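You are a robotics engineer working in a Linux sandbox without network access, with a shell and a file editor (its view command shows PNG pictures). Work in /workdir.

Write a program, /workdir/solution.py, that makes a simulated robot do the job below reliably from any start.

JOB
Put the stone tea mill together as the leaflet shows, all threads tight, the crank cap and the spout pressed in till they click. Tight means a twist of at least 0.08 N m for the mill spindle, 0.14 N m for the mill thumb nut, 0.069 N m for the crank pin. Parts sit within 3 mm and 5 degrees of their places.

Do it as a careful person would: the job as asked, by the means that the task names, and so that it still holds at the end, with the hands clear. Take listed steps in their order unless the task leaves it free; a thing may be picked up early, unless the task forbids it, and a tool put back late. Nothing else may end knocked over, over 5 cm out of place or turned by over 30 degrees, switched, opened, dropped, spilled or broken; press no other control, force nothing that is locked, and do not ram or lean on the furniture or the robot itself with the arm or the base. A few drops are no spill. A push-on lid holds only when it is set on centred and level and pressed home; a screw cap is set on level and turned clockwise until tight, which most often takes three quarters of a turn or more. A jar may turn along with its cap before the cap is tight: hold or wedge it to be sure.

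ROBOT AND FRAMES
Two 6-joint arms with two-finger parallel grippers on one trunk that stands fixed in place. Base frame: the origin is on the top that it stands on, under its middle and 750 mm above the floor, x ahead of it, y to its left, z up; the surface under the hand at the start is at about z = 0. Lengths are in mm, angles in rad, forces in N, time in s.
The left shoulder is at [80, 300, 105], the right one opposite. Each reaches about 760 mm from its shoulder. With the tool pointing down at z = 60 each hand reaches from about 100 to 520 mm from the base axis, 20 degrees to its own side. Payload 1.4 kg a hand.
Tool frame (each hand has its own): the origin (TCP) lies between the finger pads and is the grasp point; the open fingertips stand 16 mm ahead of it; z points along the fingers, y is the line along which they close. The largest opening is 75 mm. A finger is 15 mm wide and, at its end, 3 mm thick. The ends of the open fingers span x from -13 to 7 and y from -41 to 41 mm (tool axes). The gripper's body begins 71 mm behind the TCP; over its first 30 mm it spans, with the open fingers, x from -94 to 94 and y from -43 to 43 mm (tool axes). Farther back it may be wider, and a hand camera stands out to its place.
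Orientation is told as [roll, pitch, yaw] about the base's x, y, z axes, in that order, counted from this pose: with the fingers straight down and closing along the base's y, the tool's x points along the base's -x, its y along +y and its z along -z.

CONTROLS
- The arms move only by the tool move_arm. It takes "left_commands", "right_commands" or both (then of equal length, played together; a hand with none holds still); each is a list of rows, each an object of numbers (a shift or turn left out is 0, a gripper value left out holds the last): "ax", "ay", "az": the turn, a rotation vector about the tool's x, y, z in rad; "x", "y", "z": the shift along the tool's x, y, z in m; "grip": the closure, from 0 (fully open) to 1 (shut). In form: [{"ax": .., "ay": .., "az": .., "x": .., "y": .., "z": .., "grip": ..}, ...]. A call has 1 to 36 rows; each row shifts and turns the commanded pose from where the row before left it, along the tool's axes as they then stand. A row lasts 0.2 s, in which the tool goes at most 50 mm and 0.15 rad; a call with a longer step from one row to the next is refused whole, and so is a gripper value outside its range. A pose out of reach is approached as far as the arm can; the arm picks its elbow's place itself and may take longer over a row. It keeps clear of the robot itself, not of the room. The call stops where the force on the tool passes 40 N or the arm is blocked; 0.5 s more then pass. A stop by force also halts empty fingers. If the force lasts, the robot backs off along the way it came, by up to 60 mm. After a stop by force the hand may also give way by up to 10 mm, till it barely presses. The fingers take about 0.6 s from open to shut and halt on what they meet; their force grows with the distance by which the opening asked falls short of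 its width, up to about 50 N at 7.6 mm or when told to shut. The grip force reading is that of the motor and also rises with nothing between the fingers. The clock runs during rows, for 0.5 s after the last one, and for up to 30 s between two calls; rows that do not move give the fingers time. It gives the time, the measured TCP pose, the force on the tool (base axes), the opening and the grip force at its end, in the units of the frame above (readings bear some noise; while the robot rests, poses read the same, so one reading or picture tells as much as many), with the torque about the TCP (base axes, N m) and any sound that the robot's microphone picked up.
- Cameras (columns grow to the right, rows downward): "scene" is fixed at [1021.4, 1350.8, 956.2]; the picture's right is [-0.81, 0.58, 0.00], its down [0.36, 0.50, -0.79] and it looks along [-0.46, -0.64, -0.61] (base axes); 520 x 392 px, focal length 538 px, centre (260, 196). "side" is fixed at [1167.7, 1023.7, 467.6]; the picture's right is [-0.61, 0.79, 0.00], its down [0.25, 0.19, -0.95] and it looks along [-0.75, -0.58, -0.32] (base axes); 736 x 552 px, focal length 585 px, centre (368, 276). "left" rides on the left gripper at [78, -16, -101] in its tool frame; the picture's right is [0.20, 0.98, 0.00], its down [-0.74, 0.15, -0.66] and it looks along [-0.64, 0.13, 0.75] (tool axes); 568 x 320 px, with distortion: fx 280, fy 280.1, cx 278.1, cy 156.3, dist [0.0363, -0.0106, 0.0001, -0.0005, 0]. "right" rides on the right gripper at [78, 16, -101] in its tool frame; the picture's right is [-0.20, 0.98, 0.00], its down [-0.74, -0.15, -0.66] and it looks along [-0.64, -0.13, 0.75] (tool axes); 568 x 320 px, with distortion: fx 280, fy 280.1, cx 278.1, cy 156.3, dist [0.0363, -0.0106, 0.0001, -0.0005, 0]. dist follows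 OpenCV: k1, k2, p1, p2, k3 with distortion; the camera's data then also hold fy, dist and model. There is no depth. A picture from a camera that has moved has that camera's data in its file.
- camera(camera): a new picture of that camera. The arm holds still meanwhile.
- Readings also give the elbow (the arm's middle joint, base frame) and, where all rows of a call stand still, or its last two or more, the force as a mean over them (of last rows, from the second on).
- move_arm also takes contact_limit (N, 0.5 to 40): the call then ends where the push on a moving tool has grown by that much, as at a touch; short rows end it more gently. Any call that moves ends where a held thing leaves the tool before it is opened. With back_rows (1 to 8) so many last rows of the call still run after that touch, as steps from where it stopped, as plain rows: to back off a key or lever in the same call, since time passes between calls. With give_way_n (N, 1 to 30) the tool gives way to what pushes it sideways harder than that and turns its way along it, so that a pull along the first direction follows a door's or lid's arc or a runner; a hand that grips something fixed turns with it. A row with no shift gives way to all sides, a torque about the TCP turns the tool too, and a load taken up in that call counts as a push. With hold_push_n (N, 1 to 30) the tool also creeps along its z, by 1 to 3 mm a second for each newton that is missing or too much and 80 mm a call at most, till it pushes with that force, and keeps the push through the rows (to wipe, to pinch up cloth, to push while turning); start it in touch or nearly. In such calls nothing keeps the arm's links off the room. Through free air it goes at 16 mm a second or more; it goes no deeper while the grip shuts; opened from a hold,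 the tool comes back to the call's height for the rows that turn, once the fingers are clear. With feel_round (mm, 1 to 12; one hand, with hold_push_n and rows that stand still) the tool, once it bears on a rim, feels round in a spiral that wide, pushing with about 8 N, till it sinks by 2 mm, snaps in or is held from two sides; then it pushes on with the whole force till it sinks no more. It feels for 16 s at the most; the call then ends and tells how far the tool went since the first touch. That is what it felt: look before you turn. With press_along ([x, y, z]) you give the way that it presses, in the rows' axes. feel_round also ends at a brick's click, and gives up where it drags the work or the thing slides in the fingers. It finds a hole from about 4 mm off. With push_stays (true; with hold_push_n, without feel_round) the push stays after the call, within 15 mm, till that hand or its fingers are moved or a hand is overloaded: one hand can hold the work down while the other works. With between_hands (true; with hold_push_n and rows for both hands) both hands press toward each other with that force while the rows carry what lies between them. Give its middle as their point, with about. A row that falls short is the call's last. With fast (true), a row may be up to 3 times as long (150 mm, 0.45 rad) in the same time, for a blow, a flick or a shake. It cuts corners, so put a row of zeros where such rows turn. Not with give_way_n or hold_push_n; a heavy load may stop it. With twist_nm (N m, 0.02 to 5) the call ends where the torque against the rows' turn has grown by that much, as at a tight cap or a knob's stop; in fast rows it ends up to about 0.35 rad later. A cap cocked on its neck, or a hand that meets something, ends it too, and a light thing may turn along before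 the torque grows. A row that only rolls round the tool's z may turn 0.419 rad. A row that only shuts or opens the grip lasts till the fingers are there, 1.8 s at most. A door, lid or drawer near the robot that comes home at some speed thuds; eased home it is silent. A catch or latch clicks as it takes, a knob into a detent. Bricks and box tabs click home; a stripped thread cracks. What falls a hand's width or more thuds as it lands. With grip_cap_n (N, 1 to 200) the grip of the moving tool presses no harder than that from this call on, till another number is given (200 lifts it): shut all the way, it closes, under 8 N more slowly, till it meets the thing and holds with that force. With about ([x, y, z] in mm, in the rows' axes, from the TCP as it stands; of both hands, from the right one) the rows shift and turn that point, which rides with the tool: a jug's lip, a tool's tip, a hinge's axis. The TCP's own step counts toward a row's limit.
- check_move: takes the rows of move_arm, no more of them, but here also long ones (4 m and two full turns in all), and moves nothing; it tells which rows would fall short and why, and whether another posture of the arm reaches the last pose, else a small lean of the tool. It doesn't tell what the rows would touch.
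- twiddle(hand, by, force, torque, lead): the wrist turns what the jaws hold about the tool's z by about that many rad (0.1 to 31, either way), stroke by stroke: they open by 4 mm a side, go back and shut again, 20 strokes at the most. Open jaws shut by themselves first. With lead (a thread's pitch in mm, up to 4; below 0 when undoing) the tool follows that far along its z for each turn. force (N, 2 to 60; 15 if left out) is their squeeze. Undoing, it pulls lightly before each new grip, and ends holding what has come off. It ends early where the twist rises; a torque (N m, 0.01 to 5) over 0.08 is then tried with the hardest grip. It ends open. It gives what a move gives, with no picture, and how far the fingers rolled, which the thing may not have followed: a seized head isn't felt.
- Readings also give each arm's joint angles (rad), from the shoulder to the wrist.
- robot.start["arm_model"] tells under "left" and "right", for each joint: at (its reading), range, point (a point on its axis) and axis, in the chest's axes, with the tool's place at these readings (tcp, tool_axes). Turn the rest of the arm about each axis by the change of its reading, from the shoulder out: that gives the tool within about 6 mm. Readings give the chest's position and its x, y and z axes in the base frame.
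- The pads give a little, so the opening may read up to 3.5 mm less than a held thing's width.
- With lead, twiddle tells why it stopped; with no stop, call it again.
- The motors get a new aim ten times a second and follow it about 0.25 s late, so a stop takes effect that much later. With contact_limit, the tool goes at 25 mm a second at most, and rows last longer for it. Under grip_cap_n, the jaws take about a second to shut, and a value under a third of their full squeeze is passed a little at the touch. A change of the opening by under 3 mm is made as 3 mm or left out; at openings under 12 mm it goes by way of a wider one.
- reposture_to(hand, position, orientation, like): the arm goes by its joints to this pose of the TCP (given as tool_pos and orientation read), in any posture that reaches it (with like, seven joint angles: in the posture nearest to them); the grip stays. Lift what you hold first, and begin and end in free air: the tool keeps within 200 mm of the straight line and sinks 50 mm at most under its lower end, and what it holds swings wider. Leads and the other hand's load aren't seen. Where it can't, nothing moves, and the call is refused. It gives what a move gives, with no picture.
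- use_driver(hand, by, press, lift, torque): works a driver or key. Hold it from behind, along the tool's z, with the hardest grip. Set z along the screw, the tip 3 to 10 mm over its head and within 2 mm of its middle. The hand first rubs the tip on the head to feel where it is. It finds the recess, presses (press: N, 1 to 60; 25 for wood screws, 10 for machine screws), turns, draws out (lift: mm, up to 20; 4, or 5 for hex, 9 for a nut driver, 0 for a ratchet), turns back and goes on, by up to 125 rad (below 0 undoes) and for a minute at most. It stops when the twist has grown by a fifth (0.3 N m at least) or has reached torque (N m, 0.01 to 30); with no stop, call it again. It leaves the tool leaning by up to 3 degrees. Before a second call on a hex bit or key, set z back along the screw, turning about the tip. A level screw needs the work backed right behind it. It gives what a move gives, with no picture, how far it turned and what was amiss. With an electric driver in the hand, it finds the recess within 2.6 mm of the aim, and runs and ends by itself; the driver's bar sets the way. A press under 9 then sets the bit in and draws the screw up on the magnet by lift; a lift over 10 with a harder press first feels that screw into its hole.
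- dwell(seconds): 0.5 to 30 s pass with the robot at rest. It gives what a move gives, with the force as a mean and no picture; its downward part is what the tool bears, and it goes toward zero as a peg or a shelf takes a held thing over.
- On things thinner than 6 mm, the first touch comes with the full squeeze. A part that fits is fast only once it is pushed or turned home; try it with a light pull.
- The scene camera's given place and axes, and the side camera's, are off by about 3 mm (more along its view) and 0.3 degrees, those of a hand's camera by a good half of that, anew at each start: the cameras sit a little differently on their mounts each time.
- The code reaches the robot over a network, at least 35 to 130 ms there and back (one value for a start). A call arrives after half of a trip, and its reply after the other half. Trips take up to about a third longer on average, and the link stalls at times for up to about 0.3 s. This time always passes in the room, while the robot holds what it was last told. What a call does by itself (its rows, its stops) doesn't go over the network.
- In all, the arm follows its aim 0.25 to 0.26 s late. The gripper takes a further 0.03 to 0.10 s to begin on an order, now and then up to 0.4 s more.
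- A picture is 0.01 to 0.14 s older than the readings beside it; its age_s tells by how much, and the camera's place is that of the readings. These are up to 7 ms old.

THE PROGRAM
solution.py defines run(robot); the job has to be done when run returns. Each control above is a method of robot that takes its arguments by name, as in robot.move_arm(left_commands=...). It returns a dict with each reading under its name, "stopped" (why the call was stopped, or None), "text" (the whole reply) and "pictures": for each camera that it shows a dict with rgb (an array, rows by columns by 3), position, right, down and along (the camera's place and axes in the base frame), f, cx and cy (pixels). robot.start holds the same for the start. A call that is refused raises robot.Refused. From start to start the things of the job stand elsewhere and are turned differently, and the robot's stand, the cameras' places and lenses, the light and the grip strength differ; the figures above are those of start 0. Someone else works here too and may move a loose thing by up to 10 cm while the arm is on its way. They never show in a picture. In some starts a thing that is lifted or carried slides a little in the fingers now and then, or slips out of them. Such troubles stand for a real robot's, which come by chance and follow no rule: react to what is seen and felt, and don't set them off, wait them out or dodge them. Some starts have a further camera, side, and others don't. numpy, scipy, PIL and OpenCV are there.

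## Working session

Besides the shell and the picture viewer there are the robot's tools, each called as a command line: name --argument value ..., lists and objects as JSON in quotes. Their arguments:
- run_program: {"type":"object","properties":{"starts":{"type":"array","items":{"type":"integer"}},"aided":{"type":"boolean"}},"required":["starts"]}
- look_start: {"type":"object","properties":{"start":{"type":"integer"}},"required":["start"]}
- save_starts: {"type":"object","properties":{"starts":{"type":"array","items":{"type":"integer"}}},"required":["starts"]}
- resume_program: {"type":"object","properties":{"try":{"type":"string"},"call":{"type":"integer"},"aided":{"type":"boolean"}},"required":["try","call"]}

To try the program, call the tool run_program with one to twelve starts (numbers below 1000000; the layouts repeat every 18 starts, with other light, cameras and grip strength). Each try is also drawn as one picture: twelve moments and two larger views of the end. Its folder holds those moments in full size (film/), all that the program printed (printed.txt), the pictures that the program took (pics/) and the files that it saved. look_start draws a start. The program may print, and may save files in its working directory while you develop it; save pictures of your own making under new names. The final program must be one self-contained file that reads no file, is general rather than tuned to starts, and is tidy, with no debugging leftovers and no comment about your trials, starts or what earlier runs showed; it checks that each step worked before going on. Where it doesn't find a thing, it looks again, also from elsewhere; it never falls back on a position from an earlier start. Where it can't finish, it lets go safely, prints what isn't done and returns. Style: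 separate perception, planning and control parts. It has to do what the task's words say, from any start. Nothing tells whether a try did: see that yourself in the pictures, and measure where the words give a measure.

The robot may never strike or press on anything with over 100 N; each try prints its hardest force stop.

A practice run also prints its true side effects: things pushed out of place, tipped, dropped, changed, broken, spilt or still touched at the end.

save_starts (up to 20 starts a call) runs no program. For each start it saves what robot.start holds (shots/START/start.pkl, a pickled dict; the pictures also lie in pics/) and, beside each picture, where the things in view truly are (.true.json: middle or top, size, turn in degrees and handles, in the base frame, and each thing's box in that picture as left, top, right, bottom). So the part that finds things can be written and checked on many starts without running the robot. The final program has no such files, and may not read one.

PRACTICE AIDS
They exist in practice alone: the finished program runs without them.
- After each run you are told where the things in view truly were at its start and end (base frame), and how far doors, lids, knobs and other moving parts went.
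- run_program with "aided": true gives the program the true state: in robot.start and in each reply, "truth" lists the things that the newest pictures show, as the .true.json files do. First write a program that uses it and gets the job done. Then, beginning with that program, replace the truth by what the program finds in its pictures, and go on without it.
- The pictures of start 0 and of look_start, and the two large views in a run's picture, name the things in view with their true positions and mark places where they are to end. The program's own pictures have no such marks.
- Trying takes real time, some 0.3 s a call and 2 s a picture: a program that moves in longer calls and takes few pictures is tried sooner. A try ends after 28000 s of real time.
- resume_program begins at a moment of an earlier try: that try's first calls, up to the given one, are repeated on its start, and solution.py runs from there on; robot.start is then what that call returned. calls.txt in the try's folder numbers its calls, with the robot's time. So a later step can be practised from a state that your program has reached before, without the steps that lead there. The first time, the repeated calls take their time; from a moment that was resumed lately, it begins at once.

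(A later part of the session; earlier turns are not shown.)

```bash
cd /workdir; cat dev/kin.py dev/ex.py dev/geo.py dev/sheet.py; cat solution.py
```

```text
import numpy as np
from scipy.spatial.transform import Rotation as Rot
DOWN = np.diag([-1.0, 1.0, -1.0])
def rot(v): return Rot.from_rotvec(np.asarray(v, float)).as_matrix()
def rotvec(R): return Rot.from_matrix(R).as_rotvec()
def ori2R(o): return Rot.from_euler('xyz', o).as_matrix() @ DOWN
def R2ori(R): return Rot.from_matrix(R @ DOWN.T).as_euler('xyz')
class Model:
    def __init__(s, start, hand):
        m = start['arm_model'][hand]
        c = np.array(start['chest position'], float)
        s.at = np.array(m['at']); s.rng = np.array(m['range'])
        s.pt = np.array(m['point']) + np.array([0,0,105.]); s.ax = np.array(m['axis'])
        s.tcp = np.array(m['tcp']) + np.array([0,0,105.]); s.R = np.array(m['tool_axes']).T
    def fk(s, q, jac=False):
        R = np.eye(3); t = np.zeros(3); P=[];A=[]
        for i in range(7):
            n = np.linalg.norm(s.ax[i])
            if n < .5:
                P.append(np.zeros(3));A.append(np.zeros(3));continue
            a = s.ax[i]/n
            P.append(R@s.pt[i]+t); A.append(R@a)
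            Ri = rot(a*(q[i]-s.at[i]))
            t = t + R@(s.pt[i]-Ri@s.pt[i]); R = R@Ri
        p = R@s.tcp+t
        if jac:
            J=np.array([np.r_[np.cross(a,p-pp),a] for a,pp in zip(A,P)]).T
            return p,R@s.R,J
        return p, R@s.R
    def ik(s,p,R,q0=None):
        q=np.array(s.at if q0 is None else q0,float)
        for it in range(60):
            pp,RR,J=s.fk(q,True)
            e=np.r_[p-pp,200*rotvec(R@RR.T)]
            J=J.copy();J[3:]*=200
            if np.linalg.norm(e)<1e-2:break
            dq=J.T@np.linalg.solve(J@J.T+25*np.eye(6),e)
            dq*=min(1,.4/np.abs(dq).max()); q+=dq
        return q,np.linalg.norm(e),np.minimum(q-s.rng[:,0],s.rng[:,1]-q)[[0,1,3,4,5,6]].min()
import numpy as np, pickle, os
from kin import *
BASE={'left':np.array([60,300.]),'right':np.array([60,-300.])}
def pose_R(hand,p,lean=0,roll=0,side=0):
    """lean outward (deg), roll about the tool z relative to the radial direction"""
    d=np.array(p[:2])-BASE[hand]; az=np.arctan2(d[1],d[0])
    return rot([0,0,az])@rot([np.radians(side),0,0])@rot([0,-np.radians(lean),0])@rot([0,0,np.radians(roll)])@DOWN
class Arm:
    def __init__(s,robot,hand):
        s.r=robot;s.h=hand;s.M=Model(robot.start,hand) if 'arm_model' in robot.start else Model(pickle.load(open('/workdir/shots/1/start.pkl','rb')),hand)
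        s.last=robot.start; s.sync(); s.n=0; s.log=[]
    def sync(s):
        s.p=np.array(s.last[s.h+'_tool_pos'],float); s.R=ori2R(s.last[s.h+'_orientation'])
    @property
    def pos(s): return np.array(s.last[s.h+'_tool_pos'],float)
    @property
    def ori(s): return ori2R(s.last[s.h+'_orientation'])
    @property
    def q(s): return np.array(s.last[s.h+'_joint angles'],float)
    def rows(s,poses):
        rows=[];p,R=s.p,s.R
        for p2,R2 in poses:
            d=R.T@(p2-p)/1000; w=rotvec(R.T@R2)
            rows.append(dict(x=d[0],y=d[1],z=d[2],ax=w[0],ay=w[1],az=w[2])); p,R=p2,R2
        return rows
    def play(s,poses,grip=None,**kw):
        for i in range(0,len(poses),36):
            rows=s.rows(poses[i:i+36])
            if grip is not None: rows[0]['grip']=grip
            s.last=s.r.move_arm(**{s.h+'_commands':rows},**kw)
            s.p,s.R=poses[i:i+36][-1]
            if s.last['stopped'] or 'out of reach' in s.last['text']:
                print('STOP',s.last['stopped'],[l for l in s.last['text'].split('\n') if 'reach' in l]); s.sync(); break
        return s.last
    def line(s,p,R=None,step=30,grip=None,**kw):
        p=np.array(p,float);R=s.R if R is None else R
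        w=rotvec(R@s.R.T); n=int(max(1,np.ceil(np.linalg.norm(p-s.p)/step),np.ceil(np.linalg.norm(w)/.12)))
        return s.play([(s.p+(p-s.p)*k/n,rot(w*k/n)@s.R) for k in range(1,n+1)],grip,**kw)
    def ik(s,p,R):
        d=np.array(p[:2])-BASE[s.h]; az=np.arctan2(d[1],d[0])
        q0=s.M.at.copy(); q0[0]=az*np.sign(s.M.ax[0][2])
        return s.M.ik(np.array(p,float),R,q0)
    def joint(s,p,R,grip=None):
        q0=s.M.ik(s.p,s.R,s.q)[0]; q1,e,m=s.ik(p,R)
        if e>.1 or m<0: print('UNREACH',p,e,m,q1); return None
        n=1
        while True:
            P=[s.M.fk(q0+(q1-q0)*k/n) for k in range(n+1)]
            if all(np.linalg.norm(a[0]-b[0])<40 and np.linalg.norm(rotvec(a[1].T@b[1]))<.13 for a,b in zip(P,P[1:])):break
            n+=1
        for i in range(1,len(P),36):
            c=s.r.check_move(**{s.h+'_commands':s.rows(P[i:i+36])})
            if 'fall short' in c['text']: print('SHORT',p,c['text'][:150]); return None
            s.play(P[i:i+36],grip)
        return s.last
    def grip(s,g,**kw):
        s.last=s.r.move_arm(**{s.h+'_commands':[{'grip':g}]},**kw); return s.last
    def snap(s,name,cam=None):
        r=s.r.camera(camera=cam or s.h)
        pic=r['pictures'][cam or s.h]
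        pickle.dump(dict(pic=pic,hand=s.h,last={k:v for k,v in s.last.items() if k!='pictures'},truth=r.get('truth'),cmd=(s.p,s.R)),open(f'{name}.pkl','wb'))
        return pic
    def show(s,tag=''):
        l=s.last;h=s.h
        print(tag,l['t'],'err',np.round(s.pos-s.p,1),np.round(np.degrees(rotvec(s.ori@s.R.T)),1),'pos',s.pos,'F',l[h+'_ft_force'],'T',l[h+'_ft_torque'],'gap',l[h+'_finger_gap'],l[h+'_gripper_force'],l['stopped'])
def truth(r,name):
    return [t for t in r['truth'] if t['name']==name][0]
import numpy as np, cv2
from kin import *
def pose(R=None,t=(0,0,0)):
    T=np.eye(4); T[:3,3]=t
    if R is not None: T[:3,:3]=R
    return T
def inv(T): return pose(T[:3,:3].T,-T[:3,:3].T@T[:3,3])
def app(T,P): return np.asarray(P)@T[:3,:3].T+T[:3,3]
def flat(x,y,yaw=0,z=0): return pose(rot([0,0,yaw]),(x,y,z))
class View:
    def __init__(s,pic):
        s.rgb=pic['rgb']; s.h,s.w=s.rgb.shape[:2]
        R=np.array([pic['right'],pic['down'],pic['along']],float).T
        u,_,v=np.linalg.svd(R); s.T=pose(u@v,pic['position'])
        s.f=np.array([pic['f'],pic.get('fy',pic['f'])]); s.c=np.array([pic['cx'],pic['cy']])-0.5
        s.dist=np.array(pic.get('dist',np.zeros(5)),float)
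        s.img=cv2.GaussianBlur(s.rgb.astype(np.float32),(0,0),0.7)
    def px(s,Pc):
        z=np.maximum(Pc[...,2],1.0); x=Pc[...,0]/z; y=Pc[...,1]/z
        k1,k2,p1,p2,k3=s.dist; r2=np.minimum(x*x+y*y,2.5); g=1+r2*(k1+r2*(k2+r2*k3))
        return np.stack([x*g+2*p1*x*y+p2*(r2+2*x*x),y*g+p1*(r2+2*y*y)+2*p2*x*y],-1)*s.f+s.c
    def ray(s,uv):
        uv=np.atleast_2d(np.array(uv,float))
        K=np.array([[s.f[0],0,s.c[0]],[0,s.f[1],s.c[1]],[0,0,1]])
        xy=cv2.undistortPoints(uv[:,None],K,s.dist)[:,0]
        return np.c_[xy,np.ones(len(xy))]
    def onz(s,uv,z,T=None):
        T=s.T if T is None else T
        d=s.ray(uv)@T[:3,:3].T
        return T[:3,3]+d*((z-T[2,3])/d[:,2])[:,None]
class Lathe:
    def __init__(s,prof,rings=None,sides=None,at=(0,0),gap=None):
        s.p=np.array(prof,float); s.at=np.r_[at,0.]; s.gap=gap
        s.rings=[i for i in range(len(prof)) if prof[i][0]>0] if rings is None else rings
        s.sides=[i for i in range(len(prof)-1) if prof[i+1][1]>prof[i][1]+1e-2] if sides is None else sides
    def edges(s,eye,step):
        out=[]; e=eye-s.at
        for i in s.rings:
            r,z=s.p[i]; n=max(10,int(2*np.pi*r/step)); a=(np.arange(n)+.5)*2*np.pi/n-np.pi
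            if s.gap: a=a[np.abs(a)>s.gap]
            out.append((np.c_[r*np.cos(a),r*np.sin(a),np.full(len(a),z)]+s.at,np.c_[-np.sin(a),np.cos(a),0*a]))
        rho=np.hypot(e[0],e[1]); phi=np.arctan2(e[1],e[0])
        for i in s.sides:
            (r0,z0),(r1,z1)=s.p[i],s.p[i+1]
            c=(r0-(r1-r0)/(z1-z0)*(z0-e[2]))/max(rho,1e-6)
            if abs(c)>=.98: continue
            n=max(1,int(np.hypot(z1-z0,r1-r0)/step+.37)); t=(np.arange(n)+.5)/n
            for a in (phi+np.arccos(c),phi-np.arccos(c)):
                A=np.array([r0*np.cos(a),r0*np.sin(a),z0]);B=np.array([r1*np.cos(a),r1*np.sin(a),z1])
                out.append((A+t[:,None]*(B-A)+s.at,np.tile((B-A)/np.linalg.norm(B-A),(n,1))))
        return out
    def hit(s,eye,P):
        """least share of the way from eye to P at which the surface is met"""
        e=eye-s.at; d=P-eye; best=np.full(len(P),np.inf)
        dz=np.where(np.abs(d[:,2])<1e-9,1e-9,d[:,2])
        for (r0,z0),(r1,z1) in zip(s.p,s.p[1:]):
            if abs(z1-z0)<1e-2:
                t=(z0-e[2])/dz; r=np.hypot(e[0]+t*d[:,0],e[1]+t*d[:,1])
                best=np.where((t>0)&(r>=min(r0,r1))&(r<=max(r0,r1)),np.minimum(best,t),best); continue
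            k=(r1-r0)/(z1-z0); re=r0+k*(e[2]-z0)
            a=d[:,0]**2+d[:,1]**2-(k*dz)**2; b=e[0]*d[:,0]+e[1]*d[:,1]-re*k*dz; c=e[0]**2+e[1]**2-re**2
            a=np.where(np.abs(a)<1e-9,1e-9,a); D=b*b-a*c; q=np.sqrt(np.maximum(D,0))
            for t in ((-b-q)/a,(-b+q)/a):
                z=e[2]+t*dz
                best=np.where((D>0)&(t>0)&(z>=min(z0,z1))&(z<=max(z0,z1)),np.minimum(best,t),best)
        return best
class Hull:
    def __init__(s,pts,lines=()):
        from scipy.spatial import ConvexHull
        s.v=np.array(pts,float); s.eq=np.unique(np.round(ConvexHull(s.v).equations,6),axis=0); s.lines=lines
    def edges(s,eye,step):
        out=[]
        for i,j in s.lines:
            A,B=s.v[i],s.v[j]; L=np.linalg.norm(B-A); n=max(1,int(L/step+.37)); t=(np.arange(n)+.5)/n
            out.append((A+t[:,None]*(B-A),np.tile((B-A)/L,(n,1))))
        return out
    def hit(s,eye,P):
        den=(P-eye)@s.eq[:,:3].T; num=-(s.eq[:,:3]@eye+s.eq[:,3]); den=np.where(np.abs(den)<1e-9,1e-9,den)
        t=num/den; t0=np.where(den<0,t,-np.inf).max(1); t1=np.where(den>0,t,np.inf).min(1)
        return np.where((t0<t1)&(t1>0),t0,np.inf)
TOP=[(4,5),(5,6),(6,7),(7,4)];BOT=[(0,1),(1,2),(2,3),(3,0)];UP=[(0,4),(1,5),(2,6),(3,7)]
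def box(x0,x1,y0,y1,z0,z1,lines=TOP+BOT):
    return Hull([(x,y,z) for z in (z0,z1) for x,y in ((x0,y0),(x1,y0),(x1,y1),(x0,y1))],lines)
def edges(body,eye,step):
    E=[e for part in body for e in part.edges(eye,step)]
    return np.vstack([e[0] for e in E]),np.vstack([e[1] for e in E]),np.concatenate([np.full(len(e[0]),i) for i,e in enumerate(E)])
def hidden(body,eye,P,slack=2.0):
    L=np.linalg.norm(P-eye,axis=1)
    return np.min([part.hit(eye,P) for part in body],0)<1-slack/L
def profiles(view,uv,nrm,half,along=(-1.5,0,1.5)):
    s=np.arange(-half-1,half+1.01,.5); tan=np.c_[-nrm[:,1],nrm[:,0]]
    acc=0
    for a in along:
        m=(uv+a*tan)[:,None]+s[None,:,None]*nrm[:,None]
        acc=acc+cv2.remap(view.img,m[...,0].astype(np.float32),m[...,1].astype(np.float32),cv2.INTER_LINEAR,borderMode=cv2.BORDER_REPLICATE)
    acc=acc/len(along)
    g=np.linalg.norm(acc[:,2:]-acc[:,:-2],axis=2)
    return s[1:-1],g,acc
def peaks(view,uv,nrm,half,k=3):
    s,g,_=profiles(view,uv,nrm,half)
    m=g[:,1:-1]; ispk=(m>g[:,:-2])&(m>=g[:,2:]); val=np.where(ispk,m,0)
    den=g[:,:-2]-2*m+g[:,2:]; off=s[1:-1]+.25*(g[:,:-2]-g[:,2:])/np.where(den<-1e-6,den,-1e9)
    idx=np.argsort(-val,1)[:,:k]
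    return np.take_along_axis(off,idx,1),np.take_along_axis(val,idx,1)
def draw(view,uvs,scale=2,colors=((0,255,0),(255,0,255),(0,255,255),(255,255,0),(0,0,255))):
    im=cv2.resize(np.ascontiguousarray(view.rgb[:,:,::-1]),None,fx=scale,fy=scale,interpolation=cv2.INTER_CUBIC)
    for i,uv in enumerate(uvs):
        for u in uv:
            if np.all(np.abs(u)<5000): cv2.circle(im,tuple(np.round(((u+.5)*scale-.5)*16).astype(int).tolist()),12,colors[i%len(colors)],-1,cv2.LINE_AA,4)
    return im
def tile(ims,cols):
    h=max(i.shape[0] for i in ims);w=max(i.shape[1] for i in ims)
    ims=[cv2.copyMakeBorder(i,0,h-i.shape[0],0,w-i.shape[1],0) for i in ims]
    while len(ims)%cols: ims.append(np.zeros_like(ims[0]))
    return np.vstack([np.hstack(ims[i:i+cols]) for i in range(0,len(ims),cols)])
import pickle
def mount(h):
    s=1 if h=='right' else -1
    R=np.array([[-.2015*s,.9795,0],[-.7385,-.152*s,-.657],[-.6435,-.132*s,.754]]).T
    u,_,v=np.linalg.svd(R); return pose(u@v,(78.1,16.2*s,-100.8))
def load(f):
    d=pickle.load(open(f,'rb')); v=View(d['pic']); h=d['hand']; l=d['last']
    v.tool=pose(ori2R(l[h+'_orientation']),l[h+'_tool_pos']); v.gap=l[h+'_finger_gap']; v.q=np.array(l[h+'_joint angles']); v.hand=h
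    v.truth=d['truth'] or l.get('truth'); v.last=l; v.name=f.split('/')[-1][:-4]; v.fing=fingers(v.gap,h); v.cmd=d['cmd']
    return v
def fingers(gap,h,m=2.0):
    out=[]
    for s in (1,-1):
        def ring(x0,x1,t,z): return [(x,s*(gap/2+y),z) for x in (x0-m,x1+m) for y in (-m,t+m)]
        out+=[Hull(ring(-6,6,3,16+m)+ring(-7,8,8,-12)),Hull(ring(-7,8,8,-12)+ring(-7,10,27,-60)+ring(-7,10,27,-80))]
    out.append(box(-20,22,-70,70,-90,-63))
    return out
def twist(x): return pose(rot(x[3:]),x[:3])
import sys,pickle,cv2,numpy as np,glob,os,re
def nat(s): return [int(t) if t.isdigit() else t for t in re.split(r'(\d+)',s)]
def sheet(files,out,cols=3,scale=1.0):
    ims=[]
    for f in files:
        if f.endswith('.pkl'): im=np.ascontiguousarray(pickle.load(open(f,'rb'))['pic']['rgb'][:,:,::-1])
        else: im=cv2.imread(f)
        im=cv2.resize(im,None,fx=scale,fy=scale,interpolation=cv2.INTER_CUBIC if scale>=1 else cv2.INTER_AREA)
        cv2.putText(im,os.path.basename(f)[:-4],(4,16),0,.5,(0,255,255),1)
        ims.append(im)
    h=max(i.shape[0] for i in ims);w=max(i.shape[1] for i in ims)
    ims=[cv2.copyMakeBorder(i,0,h-i.shape[0],0,w-i.shape[1],0) for i in ims]
    while len(ims)%cols: ims.append(np.zeros_like(ims[0]))
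    cv2.imwrite(out,np.vstack([np.hstack(ims[i:i+cols]) for i in range(0,len(ims),cols)]))
if __name__=='__main__':
    sheet(sorted(sys.argv[4:],key=nat),sys.argv[1],int(sys.argv[2]),float(sys.argv[3]))
import sys; sys.path.insert(0,'/workdir/dev')
from ex import *
def run(robot):
    L=Arm(robot,'left');R=Arm(robot,'right')
    def go(A,p,lean,roll=0,name=None,side=0):
        if A.joint(p,pose_R(A.h,p,lean,roll,side)) is None: return
        if name: A.snap(name)
        return True
    go(R,[400,-296,220],25)
    go(R,[560,-290,130],30,0,'leafA'); go(R,[565,-230,130],30,-10,'leafB'); go(R,[570,-150,130],30,-15,'leafC')
    go(R,[400,-296,220],25)
    go(R,[300,-110,160],2,-38)
    go(L,[380,250,220],25)
    go(L,[330,60,260],45,-25,'g0')
    go(L,[330,80,250],50,-25,'g1')
    for i,roll in enumerate((0,50,90)):
        go(R,[300,-110,160],2,roll); L.snap(f'g{i+2}')
```

```bash
cd /workdir; cat dev/geo2.py dev/millmodel.py dev/partmodel.py
```

```text
"""edge model with predicted colours"""
import numpy as np, cv2, pickle
from scipy.spatial import ConvexHull
from geo import pose,inv,app,flat,View,draw,tile,mount,twist,TOP,BOT,UP
from kin import *
STONE=(165,172,178);WOOD=(225,180,120);BRASS=(215,170,55);STEEL=(200,203,210);TABLE=(75,68,58);BLACK=(30,30,33)
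COPPER=(205,105,50);CLAY=(175,105,90);ROSE=(150,80,70);CHINA=(205,208,200);BAMBOO=(200,185,105)
class Lathe:
    def __init__(s,col,prof,rings=None,sides=None,at=(0,0),gap=0,tint=None):
        s.p=np.array(prof,float); s.at=np.r_[at,0.]; s.gap=gap
        s.rings=[i for i in range(len(prof)) if prof[i][0]>0] if rings is None else rings
        s.sides=[i for i in range(len(prof)-1) if prof[i+1][1]>prof[i][1]+1e-2] if sides is None else sides
        d=np.diff(s.p,axis=0); up=-d[:,0]/np.linalg.norm(d,axis=1)
        shade=np.where(d[:,1]<-1e-2,.3,.55); s.col=(shade+(1-shade)*np.maximum(up,0))[:,None]*np.array(col,float)
        for i,c in (tint or {}).items(): s.col[i]=c
    def edges(s,eye,step):
        out=[]; e=eye-s.at
        for i in s.rings:
            r,z=s.p[i]; n=max(12,int(2*np.pi*r/step)); a=(np.arange(n)+.5)*2*np.pi/n-np.pi
            a=a[np.abs(a)>=s.gap]
            out.append((np.c_[r*np.cos(a),r*np.sin(a),np.full(len(a),z)]+s.at,np.c_[-np.sin(a),np.cos(a),0*a]))
        rho=np.hypot(e[0],e[1]); phi=np.arctan2(e[1],e[0])
        for i in s.sides:
            (r0,z0),(r1,z1)=s.p[i],s.p[i+1]
            c=(r0-(r1-r0)/(z1-z0)*(z0-e[2]))/max(rho,1e-6)
            if abs(c)>=.98: continue
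            n=max(1,int(np.hypot(z1-z0,r1-r0)/step+.37)); t=(np.arange(n)+.5)/n
            for a in (phi+np.arccos(c),phi-np.arccos(c)):
                A=np.array([r0*np.cos(a),r0*np.sin(a),z0]);B=np.array([r1*np.cos(a),r1*np.sin(a),z1])
                out.append((A+t[:,None]*(B-A)+s.at,np.tile((B-A)/np.linalg.norm(B-A),(n,1))))
        return out
    def hit(s,eye,d):
        e=eye-s.at; dz=np.where(np.abs(d[:,2])<1e-9,1e-9,d[:,2]); T=np.full((len(s.p)-1,len(d)),np.inf)
        dd=d[:,0]**2+d[:,1]**2; ed=e[0]*d[:,0]+e[1]*d[:,1]; ee=e[0]**2+e[1]**2
        for i,((r0,z0),(r1,z1)) in enumerate(zip(s.p,s.p[1:])):
            if abs(z1-z0)<1e-2:
                t=(z0-e[2])/dz; r2=ee+t*(2*ed+t*dd)
                T[i]=np.where((t>0)&(r2>=min(r0,r1)**2)&(r2<=max(r0,r1)**2),t,np.inf); continue
            k=(r1-r0)/(z1-z0); re=r0+k*(e[2]-z0)
            a=dd-(k*dz)**2; b=ed-re*k*dz
            a=np.where(np.abs(a)<1e-9,1e-9,a); D=b*b-a*(ee-re**2); q=np.sqrt(np.maximum(D,0))
            for t in ((-b-q)/a,(-b+q)/a):
                z=e[2]+t*dz
                T[i]=np.where((D>0)&(t>0)&(z>=min(z0,z1))&(z<=max(z0,z1)),np.minimum(T[i],t),T[i])
        return T.min(0),s.col[T.argmin(0)]
class Hull:
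    def __init__(s,col,pts,lines=()):
        s.v=np.array(pts,float); s.eq=np.unique(np.round(ConvexHull(s.v).equations,6),axis=0); s.lines=lines
        s.col=(.55+.45*np.maximum(s.eq[:,2],0))[:,None]*np.array(col,float)
    def edges(s,eye,step):
        out=[]
        for i,j in s.lines:
            A,B=s.v[i],s.v[j]; L=np.linalg.norm(B-A); n=max(1,int(L/step+.37)); t=(np.arange(n)+.5)/n
            out.append((A+t[:,None]*(B-A),np.tile((B-A)/L,(n,1))))
        return out
    def hit(s,eye,d):
        den=d@s.eq[:,:3].T; num=-(s.eq[:,:3]@eye+s.eq[:,3]); den=np.where(np.abs(den)<1e-9,1e-9,den)
        t=num/den; tin=np.where(den<0,t,-np.inf); t0=tin.max(1); t1=np.where(den>0,t,np.inf).min(1)
        return np.where((t0<t1)&(t0>0),t0,np.inf),s.col[tin.argmax(1)]
def box(col,x0,x1,y0,y1,z0,z1,lines=TOP+BOT):
    return Hull(col,[(x,y,z) for z in (z0,z1) for x,y in ((x0,y0),(x1,y0),(x1,y1),(x0,y1))],lines)
def fingers(gap,m=2.0):
    out=[]
    for s in (1,-1):
        def ring(x0,x1,t,z): return [(x,s*(gap/2+y),z) for x in (x0-m,x1+m) for y in (-m,t+m)]
        out+=[Hull(BLACK,ring(-6,6,3,16+m)+ring(-7,8,8,-12)),Hull(BLACK,ring(-7,8,8,-12)+ring(-7,10,27,-60)+ring(-7,10,27,-80))]
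    return out+[box(BLACK,-20,22,-70,70,-90,-63)]
def cast(scene,eye,D):
    best=np.full(len(D),np.inf); col=np.tile(np.array(TABLE,float),(len(D),1)); who=np.full(len(D),-1)
    for k,(body,T) in enumerate(scene):
        e=app(inv(T),eye); d=D@T[:3,:3]
        for part in body:
            t,c=part.hit(e,d); m=t<best; best[m]=t[m]; col[m]=c[m]; who[m]=k
    return best,col,who
def edges(scene,eye,step):
    W=[];Tn=[];K=[]
    for k,(body,T) in enumerate(scene):
        e=app(inv(T),eye)
        for part in body:
            for P,t in part.edges(e,step): W.append(app(T,P));Tn.append(t@T[:3,:3].T);K.append(np.full(len(P),k))
    return np.vstack(W),np.vstack(Tn),np.concatenate(K)
def sample(v,Tc,scene,step):
    eye=Tc[:3,3]; W,Tn,K=edges(scene,eye,step); Ti=inv(Tc); Pc=app(Ti,W); uv=v.px(Pc)
    ok=(Pc[:,2]>20)&(uv[:,0]>3)&(uv[:,0]<v.w-4)&(uv[:,1]>3)&(uv[:,1]<v.h-4); i=np.flatnonzero(ok)
    D=W[i]-eye; side=np.cross(D,Tn[i]); L=np.linalg.norm(D,axis=1); side*=(1.2*L/v.f[0]/(np.linalg.norm(side,axis=1)+1e-9))[:,None]
    full=scene+([(v.fing,Tc@inv(mount(v.hand)))] if hasattr(v,'fing') else [])
    t,col,who=cast(full,eye,np.vstack([D,D+side,D-side])); n=len(i)
    dc=np.sqrt(col[n:2*n])-np.sqrt(col[2*n:]); con=np.linalg.norm(dc,axis=1)
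    good=(t[:n]>1-2/L)&(who[n:2*n]!=len(scene))&(who[2*n:]!=len(scene))&(con>1.0)
    tv=v.px(app(Ti,W[i]+.5*Tn[i]))-uv[i]; nr=np.c_[-tv[:,1],tv[:,0]]/(np.linalg.norm(tv,axis=1)[:,None]+1e-9)
    nr*=np.sign(((v.px(app(Ti,W[i]+side))-uv[i])*nr).sum(1))[:,None]
    unknown=(who[n:2*n]<0)|(who[2*n:]<0)
    return dict(i=i[good],W=W[i][good],uv=uv[i][good],n=nr[good],dc=(dc/(con[:,None]+1e-9))[good],k=K[i][good],N=len(W),unk=unknown[good])
def response(G,S):
    """G: (n,m,3) colour steps"""
    a=np.einsum('nmc,nc->nm',G,S['dc']); g=np.linalg.norm(G,axis=2)
    return np.where(a>0,.5*(a+g),.25*g*S['unk'][:,None])
def measure(v,S,half,sig):
    s=np.arange(-half-1,half+1.01,.5); uv,nrm=S['uv'],S['n']; tan=np.c_[-nrm[:,1],nrm[:,0]]; acc=0
    for a in (-1.2,0,1.2):
        m=((uv+a*tan)[:,None]+s[None,:,None]*nrm[:,None]).astype(np.float32)
        acc=acc+cv2.remap(v.img,m[...,0],m[...,1],cv2.INTER_LINEAR,borderMode=cv2.BORDER_REPLICATE)/3
    g=response(acc[:,2:]-acc[:,:-2],S); s=s[1:-1]
    m=g[:,1:-1]; val=np.where((m>g[:,:-2])&(m>=g[:,2:]),m,0)
    den=g[:,:-2]-2*m+g[:,2:]; off=s[1:-1]+.25*(g[:,:-2]-g[:,2:])/np.where(den<-1e-6,den,-1e9)
    sc=np.tanh(val/25)/(1+(off/(2*sig))**2)*(val>3); j=sc.argmax(1); i=np.arange(len(j))
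    r=off[i,j]; w=np.tanh(val[i,j]/15)*(val[i,j]>3)/(1+(r/sig)**2)
    return r,w
def camjac(v,Tc,W,n):
    Pc=app(inv(Tc),W); u0=v.px(Pc); J=[]
    for i in range(6):
        e=np.zeros(6);e[i]=1e-4
        J.append(((v.px(app(inv(twist(e)),Pc))-u0)*n).sum(1)/1e-4)
    return np.array(J).T
def shift_search(v,S,rad):
    gx=cv2.Sobel(v.img,cv2.CV_32F,1,0)/8;gy=cv2.Sobel(v.img,cv2.CV_32F,0,1)/8
    A=np.zeros((2*rad+1,)*2)
    gx=cv2.copyMakeBorder(gx,rad,rad,rad,rad,0);gy=cv2.copyMakeBorder(gy,rad,rad,rad,rad,0)
    for (x,y),(a,b),dc in zip(np.round(S['uv']).astype(int),S['n'],S['dc']):
        X=gx[y:y+2*rad+1,x:x+2*rad+1]@dc;Y=gy[y:y+2*rad+1,x:x+2*rad+1]@dc
        A+=np.tanh(np.maximum(a*X+b*Y-np.abs(b*X-a*Y),0)/8)
    A=cv2.GaussianBlur(A,(0,0),1.5); y,x=np.unravel_index(A.argmax(),A.shape)
    return np.array([x-rad,y-rad],float)
def coarse(v,scene,rad=30):
    S=sample(v,v.Tc,scene,6)
    if len(S['i'])<5: return
    d=shift_search(v,S,rad)/v.f; v.Tc=v.Tc@pose(rot([d[1],-d[0],0]))
def bundle(views,make,par,free,sched,step=4,camsig=(8,.08),verbose=True,damp=.05):
    for half,sig in sched:
        nf=len(free); H=np.eye(nf)*damp; g=np.zeros(nf); st=[]; res=[]
        for v in views:
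            S=sample(v,v.Tc,make(par,v),step); v.fit=(0,0)
            if len(S['i'])<5: continue
            r,w=measure(v,S,half,sig); Jc=camjac(v,v.Tc,S['W'],S['n']); Jp=np.zeros((len(r),nf))
            for i,k in enumerate(free):
                W2=edges(make({**par,k:par[k]+1e-4},v),v.Tc[:3,3],step)[0]
                if len(W2)==S['N']: Jp[:,i]=((v.px(app(inv(v.Tc),W2[S['i']]))-S['uv'])*S['n']).sum(1)/1e-4
            P=np.diag([camsig[0]**-2]*3+[camsig[1]**-2]*3); D=inv(v.Tc)@getattr(v,'T0',v.T); e=np.r_[D[:3,3],rotvec(D[:3,:3])]
            A=Jc.T@(w[:,None]*Jc)+P; B=Jc.T@(w[:,None]*Jp); a=Jc.T@(w*r)+P@e; Ai=np.linalg.inv(A)
            H+=Jp.T@(w[:,None]*Jp)-B.T@Ai@B; g+=Jp.T@(w*r)-B.T@Ai@a; st.append((v,Ai,B,a)); res.append(r[w>0]); v.A=A-P; v.fit=(len(r),float(np.mean((np.abs(r)<.7)&(w>0))))
        d=np.linalg.solve(H,g) if nf else np.zeros(0)
        for k,x in zip(free,d): par[k]+=x
        for v,Ai,B,a in st: v.Tc=v.Tc@twist(Ai@(a-B@d))
    if verbose: print('med',np.median(np.abs(np.concatenate(res))).round(3),' '.join('%s=%.2f(%.2f)'%(k,par[k],s) for k,s in zip(free,np.sqrt(np.diag(np.linalg.inv(H))))))
    return par
def show(v,scene,scale=1.5,step=4,crop=None):
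    S=sample(v,v.Tc,scene,step); im=draw(v,[S['uv']],scale)
    if crop is not None:
        c=(v.px(app(inv(v.Tc),np.array(crop[0],float)))*scale).astype(int); w,h=crop[1],crop[2]
        x=int(np.clip(c[0]-w//2,0,im.shape[1]-w));y=int(np.clip(c[1]-h//2,0,im.shape[0]-h)); im=im[y:y+h,x:x+w].copy()
    cv2.putText(im,v.name,(4,16),0,.5,(0,255,255),1); return im
def load(f):
    d=pickle.load(open(f,'rb')); v=View(d['pic']); h=d['hand']; l=d['last']
    v.tool=pose(ori2R(l[h+'_orientation']),l[h+'_tool_pos']); v.gap=l[h+'_finger_gap']; v.q=np.array(l[h+'_joint angles']); v.hand=h
    v.truth=d['truth'] or l.get('truth'); v.last=l; v.name=f.split('/')[-1][:-4]; v.fing=fingers(v.gap); v.cmd=d['cmd']; v.run=f.split('/')[-2]
    return v
def views_of(*patterns):
    import glob
    from sheet import nat
    V=[load(f) for p in patterns for f in sorted(glob.glob(p),key=nat)]; W={}
    for v in V:
        for t in v.truth: W.setdefault(v.run,{}).setdefault(t['name'],t)
    for v in V: v.world=W[v.run]; v.Tc=v.T.copy()
    return V
def truthT(v,name):
    b=v.world[name]; return flat(*b['centre'][:2],np.radians(b['yaw']))
from geo2 import *
MILL=dict(by=82,bh=12,pr=52,z1=54,R=78,Ri=70,zr=75,zf=60,r=48,zt=100,sr=2.5,st=110,dx=124,dr=21.3,tx=88,ty=13,tz=58,tz0=50,off=40,Rf=70)
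def mill(p):
    return [box(WOOD,p['off']-125,p['off']+125,-p['by'],p['by'],0,p['bh'],TOP),
      Lathe(STONE,[(p['pr'],p['bh']),(p['pr'],p['z1']-6),(p['R'],p['z1']),(p['R'],p['zr']),(p['Ri'],p['zr']),(p['Rf'],p['zf']),(p['r'],p['zf'])],rings=[0,2,3,4,5,6],sides=[0,2],gap=.3,tint={5:(130,135,140)}),
      Lathe(STONE,[(p['r'],p['zf']),(p['r'],p['zt']),(0,p['zt'])],rings=[1],sides=[0]),
      Lathe(STEEL,[(p['sr'],p['zt']),(p['sr'],p['st']),(0,p['st'])],rings=[1],sides=[0],tint={1:(225,228,235)}),
      Lathe((175,135,85),[(p['dr'],p['bh']+.05),(0,p['bh']+.05)],at=(p['dx'],0)),
      box(STONE,p['R'],p['tx'],-p['ty'],p['ty'],p['tz0'],p['tz'],[(4,5),(5,6),(6,7)])]
def millT(v,p): return truthT(v,'mill base')@flat(-p['off'],0)
from millmodel import *
MILL.update(pickle.load(open('/workdir/tmp/mill2.pkl','rb'))[0])
PEG=dict(ph=10,px=62.5,py=97.5,sl_r=11,sl_i=7.8,sl_h=40,g_r=12,g_i=6.8,g_h=44,sp_r=7,sp_z=47,sp_t=3.7,sp_h=59,pi_f=8.8,pi_fh=12,pi_r=6,pi_z=57,pi_t=3.7,pi_h=65,n_r=12.7,n_z=14,n_t=11.5,n_h=17,c_r=10,c_z=11,c_t=6,c_h=16,c_m=8.8,c_mz=14)
def pegparts(p):
    return dict(sleeve=[Lathe(BRASS,[(p['sl_r'],0),(p['sl_r'],p['sl_h']),(p['sl_i'],p['sl_h']),(p['sl_i'],0)],rings=[0,1,2],tint={0:(170,105,25),2:(60,30,8)})],
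     grip=[Lathe(ROSE,[(p['g_r'],0),(p['g_r'],p['g_h']),(p['g_i'],p['g_h']),(p['g_i'],0)],rings=[0,1,2],tint={2:(35,18,15)})],
     spindle=[Lathe(STEEL,[(p['sp_r'],0),(p['sp_r'],p['sp_z']),(p['sp_t'],p['sp_z']),(p['sp_t'],p['sp_h']),(0,p['sp_h'])],rings=[0,1,3],tint={0:(140,115,85),2:(125,128,135)})],
     pin=[Lathe(STEEL,[(p['pi_f'],0),(p['pi_f'],p['pi_fh']),(p['pi_r'],p['pi_fh']),(p['pi_r'],p['pi_z']),(p['pi_t'],p['pi_z']),(p['pi_t'],p['pi_h']),(0,p['pi_h'])],tint={0:(140,115,85),2:(140,115,85),4:(130,115,100)})],
     nut=[Lathe(BRASS,[(p['n_r'],0),(p['n_r'],p['n_z']),(p['n_t'],p['n_h']),(0,p['n_h'])],rings=[0,1],tint={0:(140,85,20),1:(215,175,60),2:(225,190,70)})],
     cap=[Lathe(BLACK,[(p['c_r'],0),(p['c_r'],p['c_z']),(p['c_m'],p['c_mz']),(p['c_t'],p['c_h']),(0,p['c_h'])],tint={0:(35,32,32),1:(35,32,32),2:(35,32,32),3:(35,32,32)})])
SPOT=dict(sleeve=(34,68),grip=(34,0),cap=(34,-68),spindle=(-34,68),pin=(-34,0),nut=(-34,-68))
def pegscene(p,T):
    return [([box(WOOD,-p['px'],p['px'],-p['py'],p['py'],0,p['ph'],TOP)],T)]+[(b,T@flat(*SPOT[k],0,p['ph'])) for k,b in pegparts(p).items()]
PEG.update(pickle.load(open('/workdir/tmp/peg1.pkl','rb')))
OTH=dict(r_r=48,r_z=28,r_t=45,r_h=32,h_r=22,h_h=46,h_i=17.5,h_a=11.5,h_c=8,a_x=93,a_y=12,a_z0=8,a_z=22,s_x=83,s_z=32,s_r=2,r_off=22.5,
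  ho_b=26,ho_z=14,ho_z2=34,ho_r=30,ho_h=50,ho_i=27,l_r=30,l_z0=6,l_z=10,l_p=26,l_k=9,l_kz=13,l_kh=30,l_kt=7,l_h=33,
  b_f=19,b_m=26,b_mz=14,b_r=29,b_h=34,b_i=26,b_fi=17,b_fz=5,v_b=24,v_z=14,v_r=29,v_h=18,v_i=26,v_m=20,v_mz=3,
  t_x=32.5,t_y=11,t_i=8,t_h=18,t_k=14,t_n=4,t_f=3)
def others(p):
    wall=lambda s:Hull(BAMBOO,[(x,s*y,z) for y in (p['t_i'],p['t_y']) for x,z in ((-p['t_x'],0),(p['t_x'],0),(p['t_x'],p['t_n']),(p['t_k'],p['t_h']),(-p['t_x'],p['t_h']))],
        [(2,3),(3,4),(4,0),(5,6),(6,7),(7,8),(8,9),(9,5),(4,9)])
    return {'runner stone':[Lathe(STONE,[(p['r_r'],0),(p['r_r'],p['r_z']),(p['r_t'],p['r_h']),(p['h_r'],p['r_h'])],rings=[0,1]),
        Lathe(BRASS,[(p['h_r'],p['r_h']),(p['h_r'],p['h_h']),(p['h_i'],p['h_h']),(p['h_i'],p['r_h']),(p['h_a'],p['r_h']),(p['h_a'],p['h_h']),(p['h_c'],p['h_h']),(p['h_c'],0)],rings=[0,1,2,5,6],sides=[0],tint={0:(130,110,45),2:(40,30,8),3:(40,30,8),4:(60,48,15),6:(40,30,8)}),
        box(WOOD,-p['a_x'],-p['r_r']+1,-p['a_y'],p['a_y'],p['a_z0'],p['a_z'],[(4,5),(6,7),(7,4),(0,1),(2,3),(3,0),(0,4),(3,7)]),
        Lathe(STEEL,[(p['s_r'],p['a_z']),(p['s_r'],p['s_z']),(0,p['s_z'])],rings=[1],at=(-p['s_x'],0),tint={1:(235,238,245)})],
      'copper hopper':[Lathe(COPPER,[(p['ho_b'],0),(p['ho_b'],p['ho_z']),(p['ho_r'],p['ho_z2']),(p['ho_r'],p['ho_h']),(p['ho_i'],p['ho_h']),(p['ho_i']-4,0)],rings=[0,3,4],tint={4:(55,18,6)})],
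      'hopper lid':[Lathe(CLAY,[(p['l_p'],0),(p['l_p'],p['l_z0']),(p['l_r'],p['l_z0']),(p['l_r'],p['l_z']),(p['l_k'],p['l_kz']),(p['l_k'],p['l_kh']),(p['l_kt'],p['l_h']),(0,p['l_h'])],rings=[2,3,4,5])],
      'powder bowl':[Lathe(CHINA,[(p['b_f'],0),(p['b_m'],p['b_mz']),(p['b_r'],p['b_h']),(p['b_i'],p['b_h']),(p['b_fi'],p['b_fz']),(0,p['b_fz'])],rings=[0,2,3],tint={3:(130,132,125),4:(140,142,135)})],
      'powder sieve':[Lathe(STEEL,[(p['v_b'],0),(p['v_b'],p['v_z']),(p['v_r'],p['v_z']),(p['v_r'],p['v_h']),(p['v_i'],p['v_h']),(p['v_m'],p['v_mz']),(0,p['v_mz'])],rings=[3,4],sides=[2],tint={0:(70,70,72),2:(80,80,84),4:(100,103,110),5:(130,135,145)})],
      'bamboo spout':[wall(1),wall(-1),box((165,150,85),-p['t_x'],p['t_x'],-p['t_i'],p['t_i'],0,p['t_f'],[(5,6),(7,4)])]}
```

```bash
cd /workdir; python3 dev/sheet.py tmp/a.png 2 1.5 runs/006_start1/leaf*.pkl; python3 dev/sheet.py tmp/b.png 2 1.5 runs/006_start1/g*.pkl
```

```text
(no output)
```

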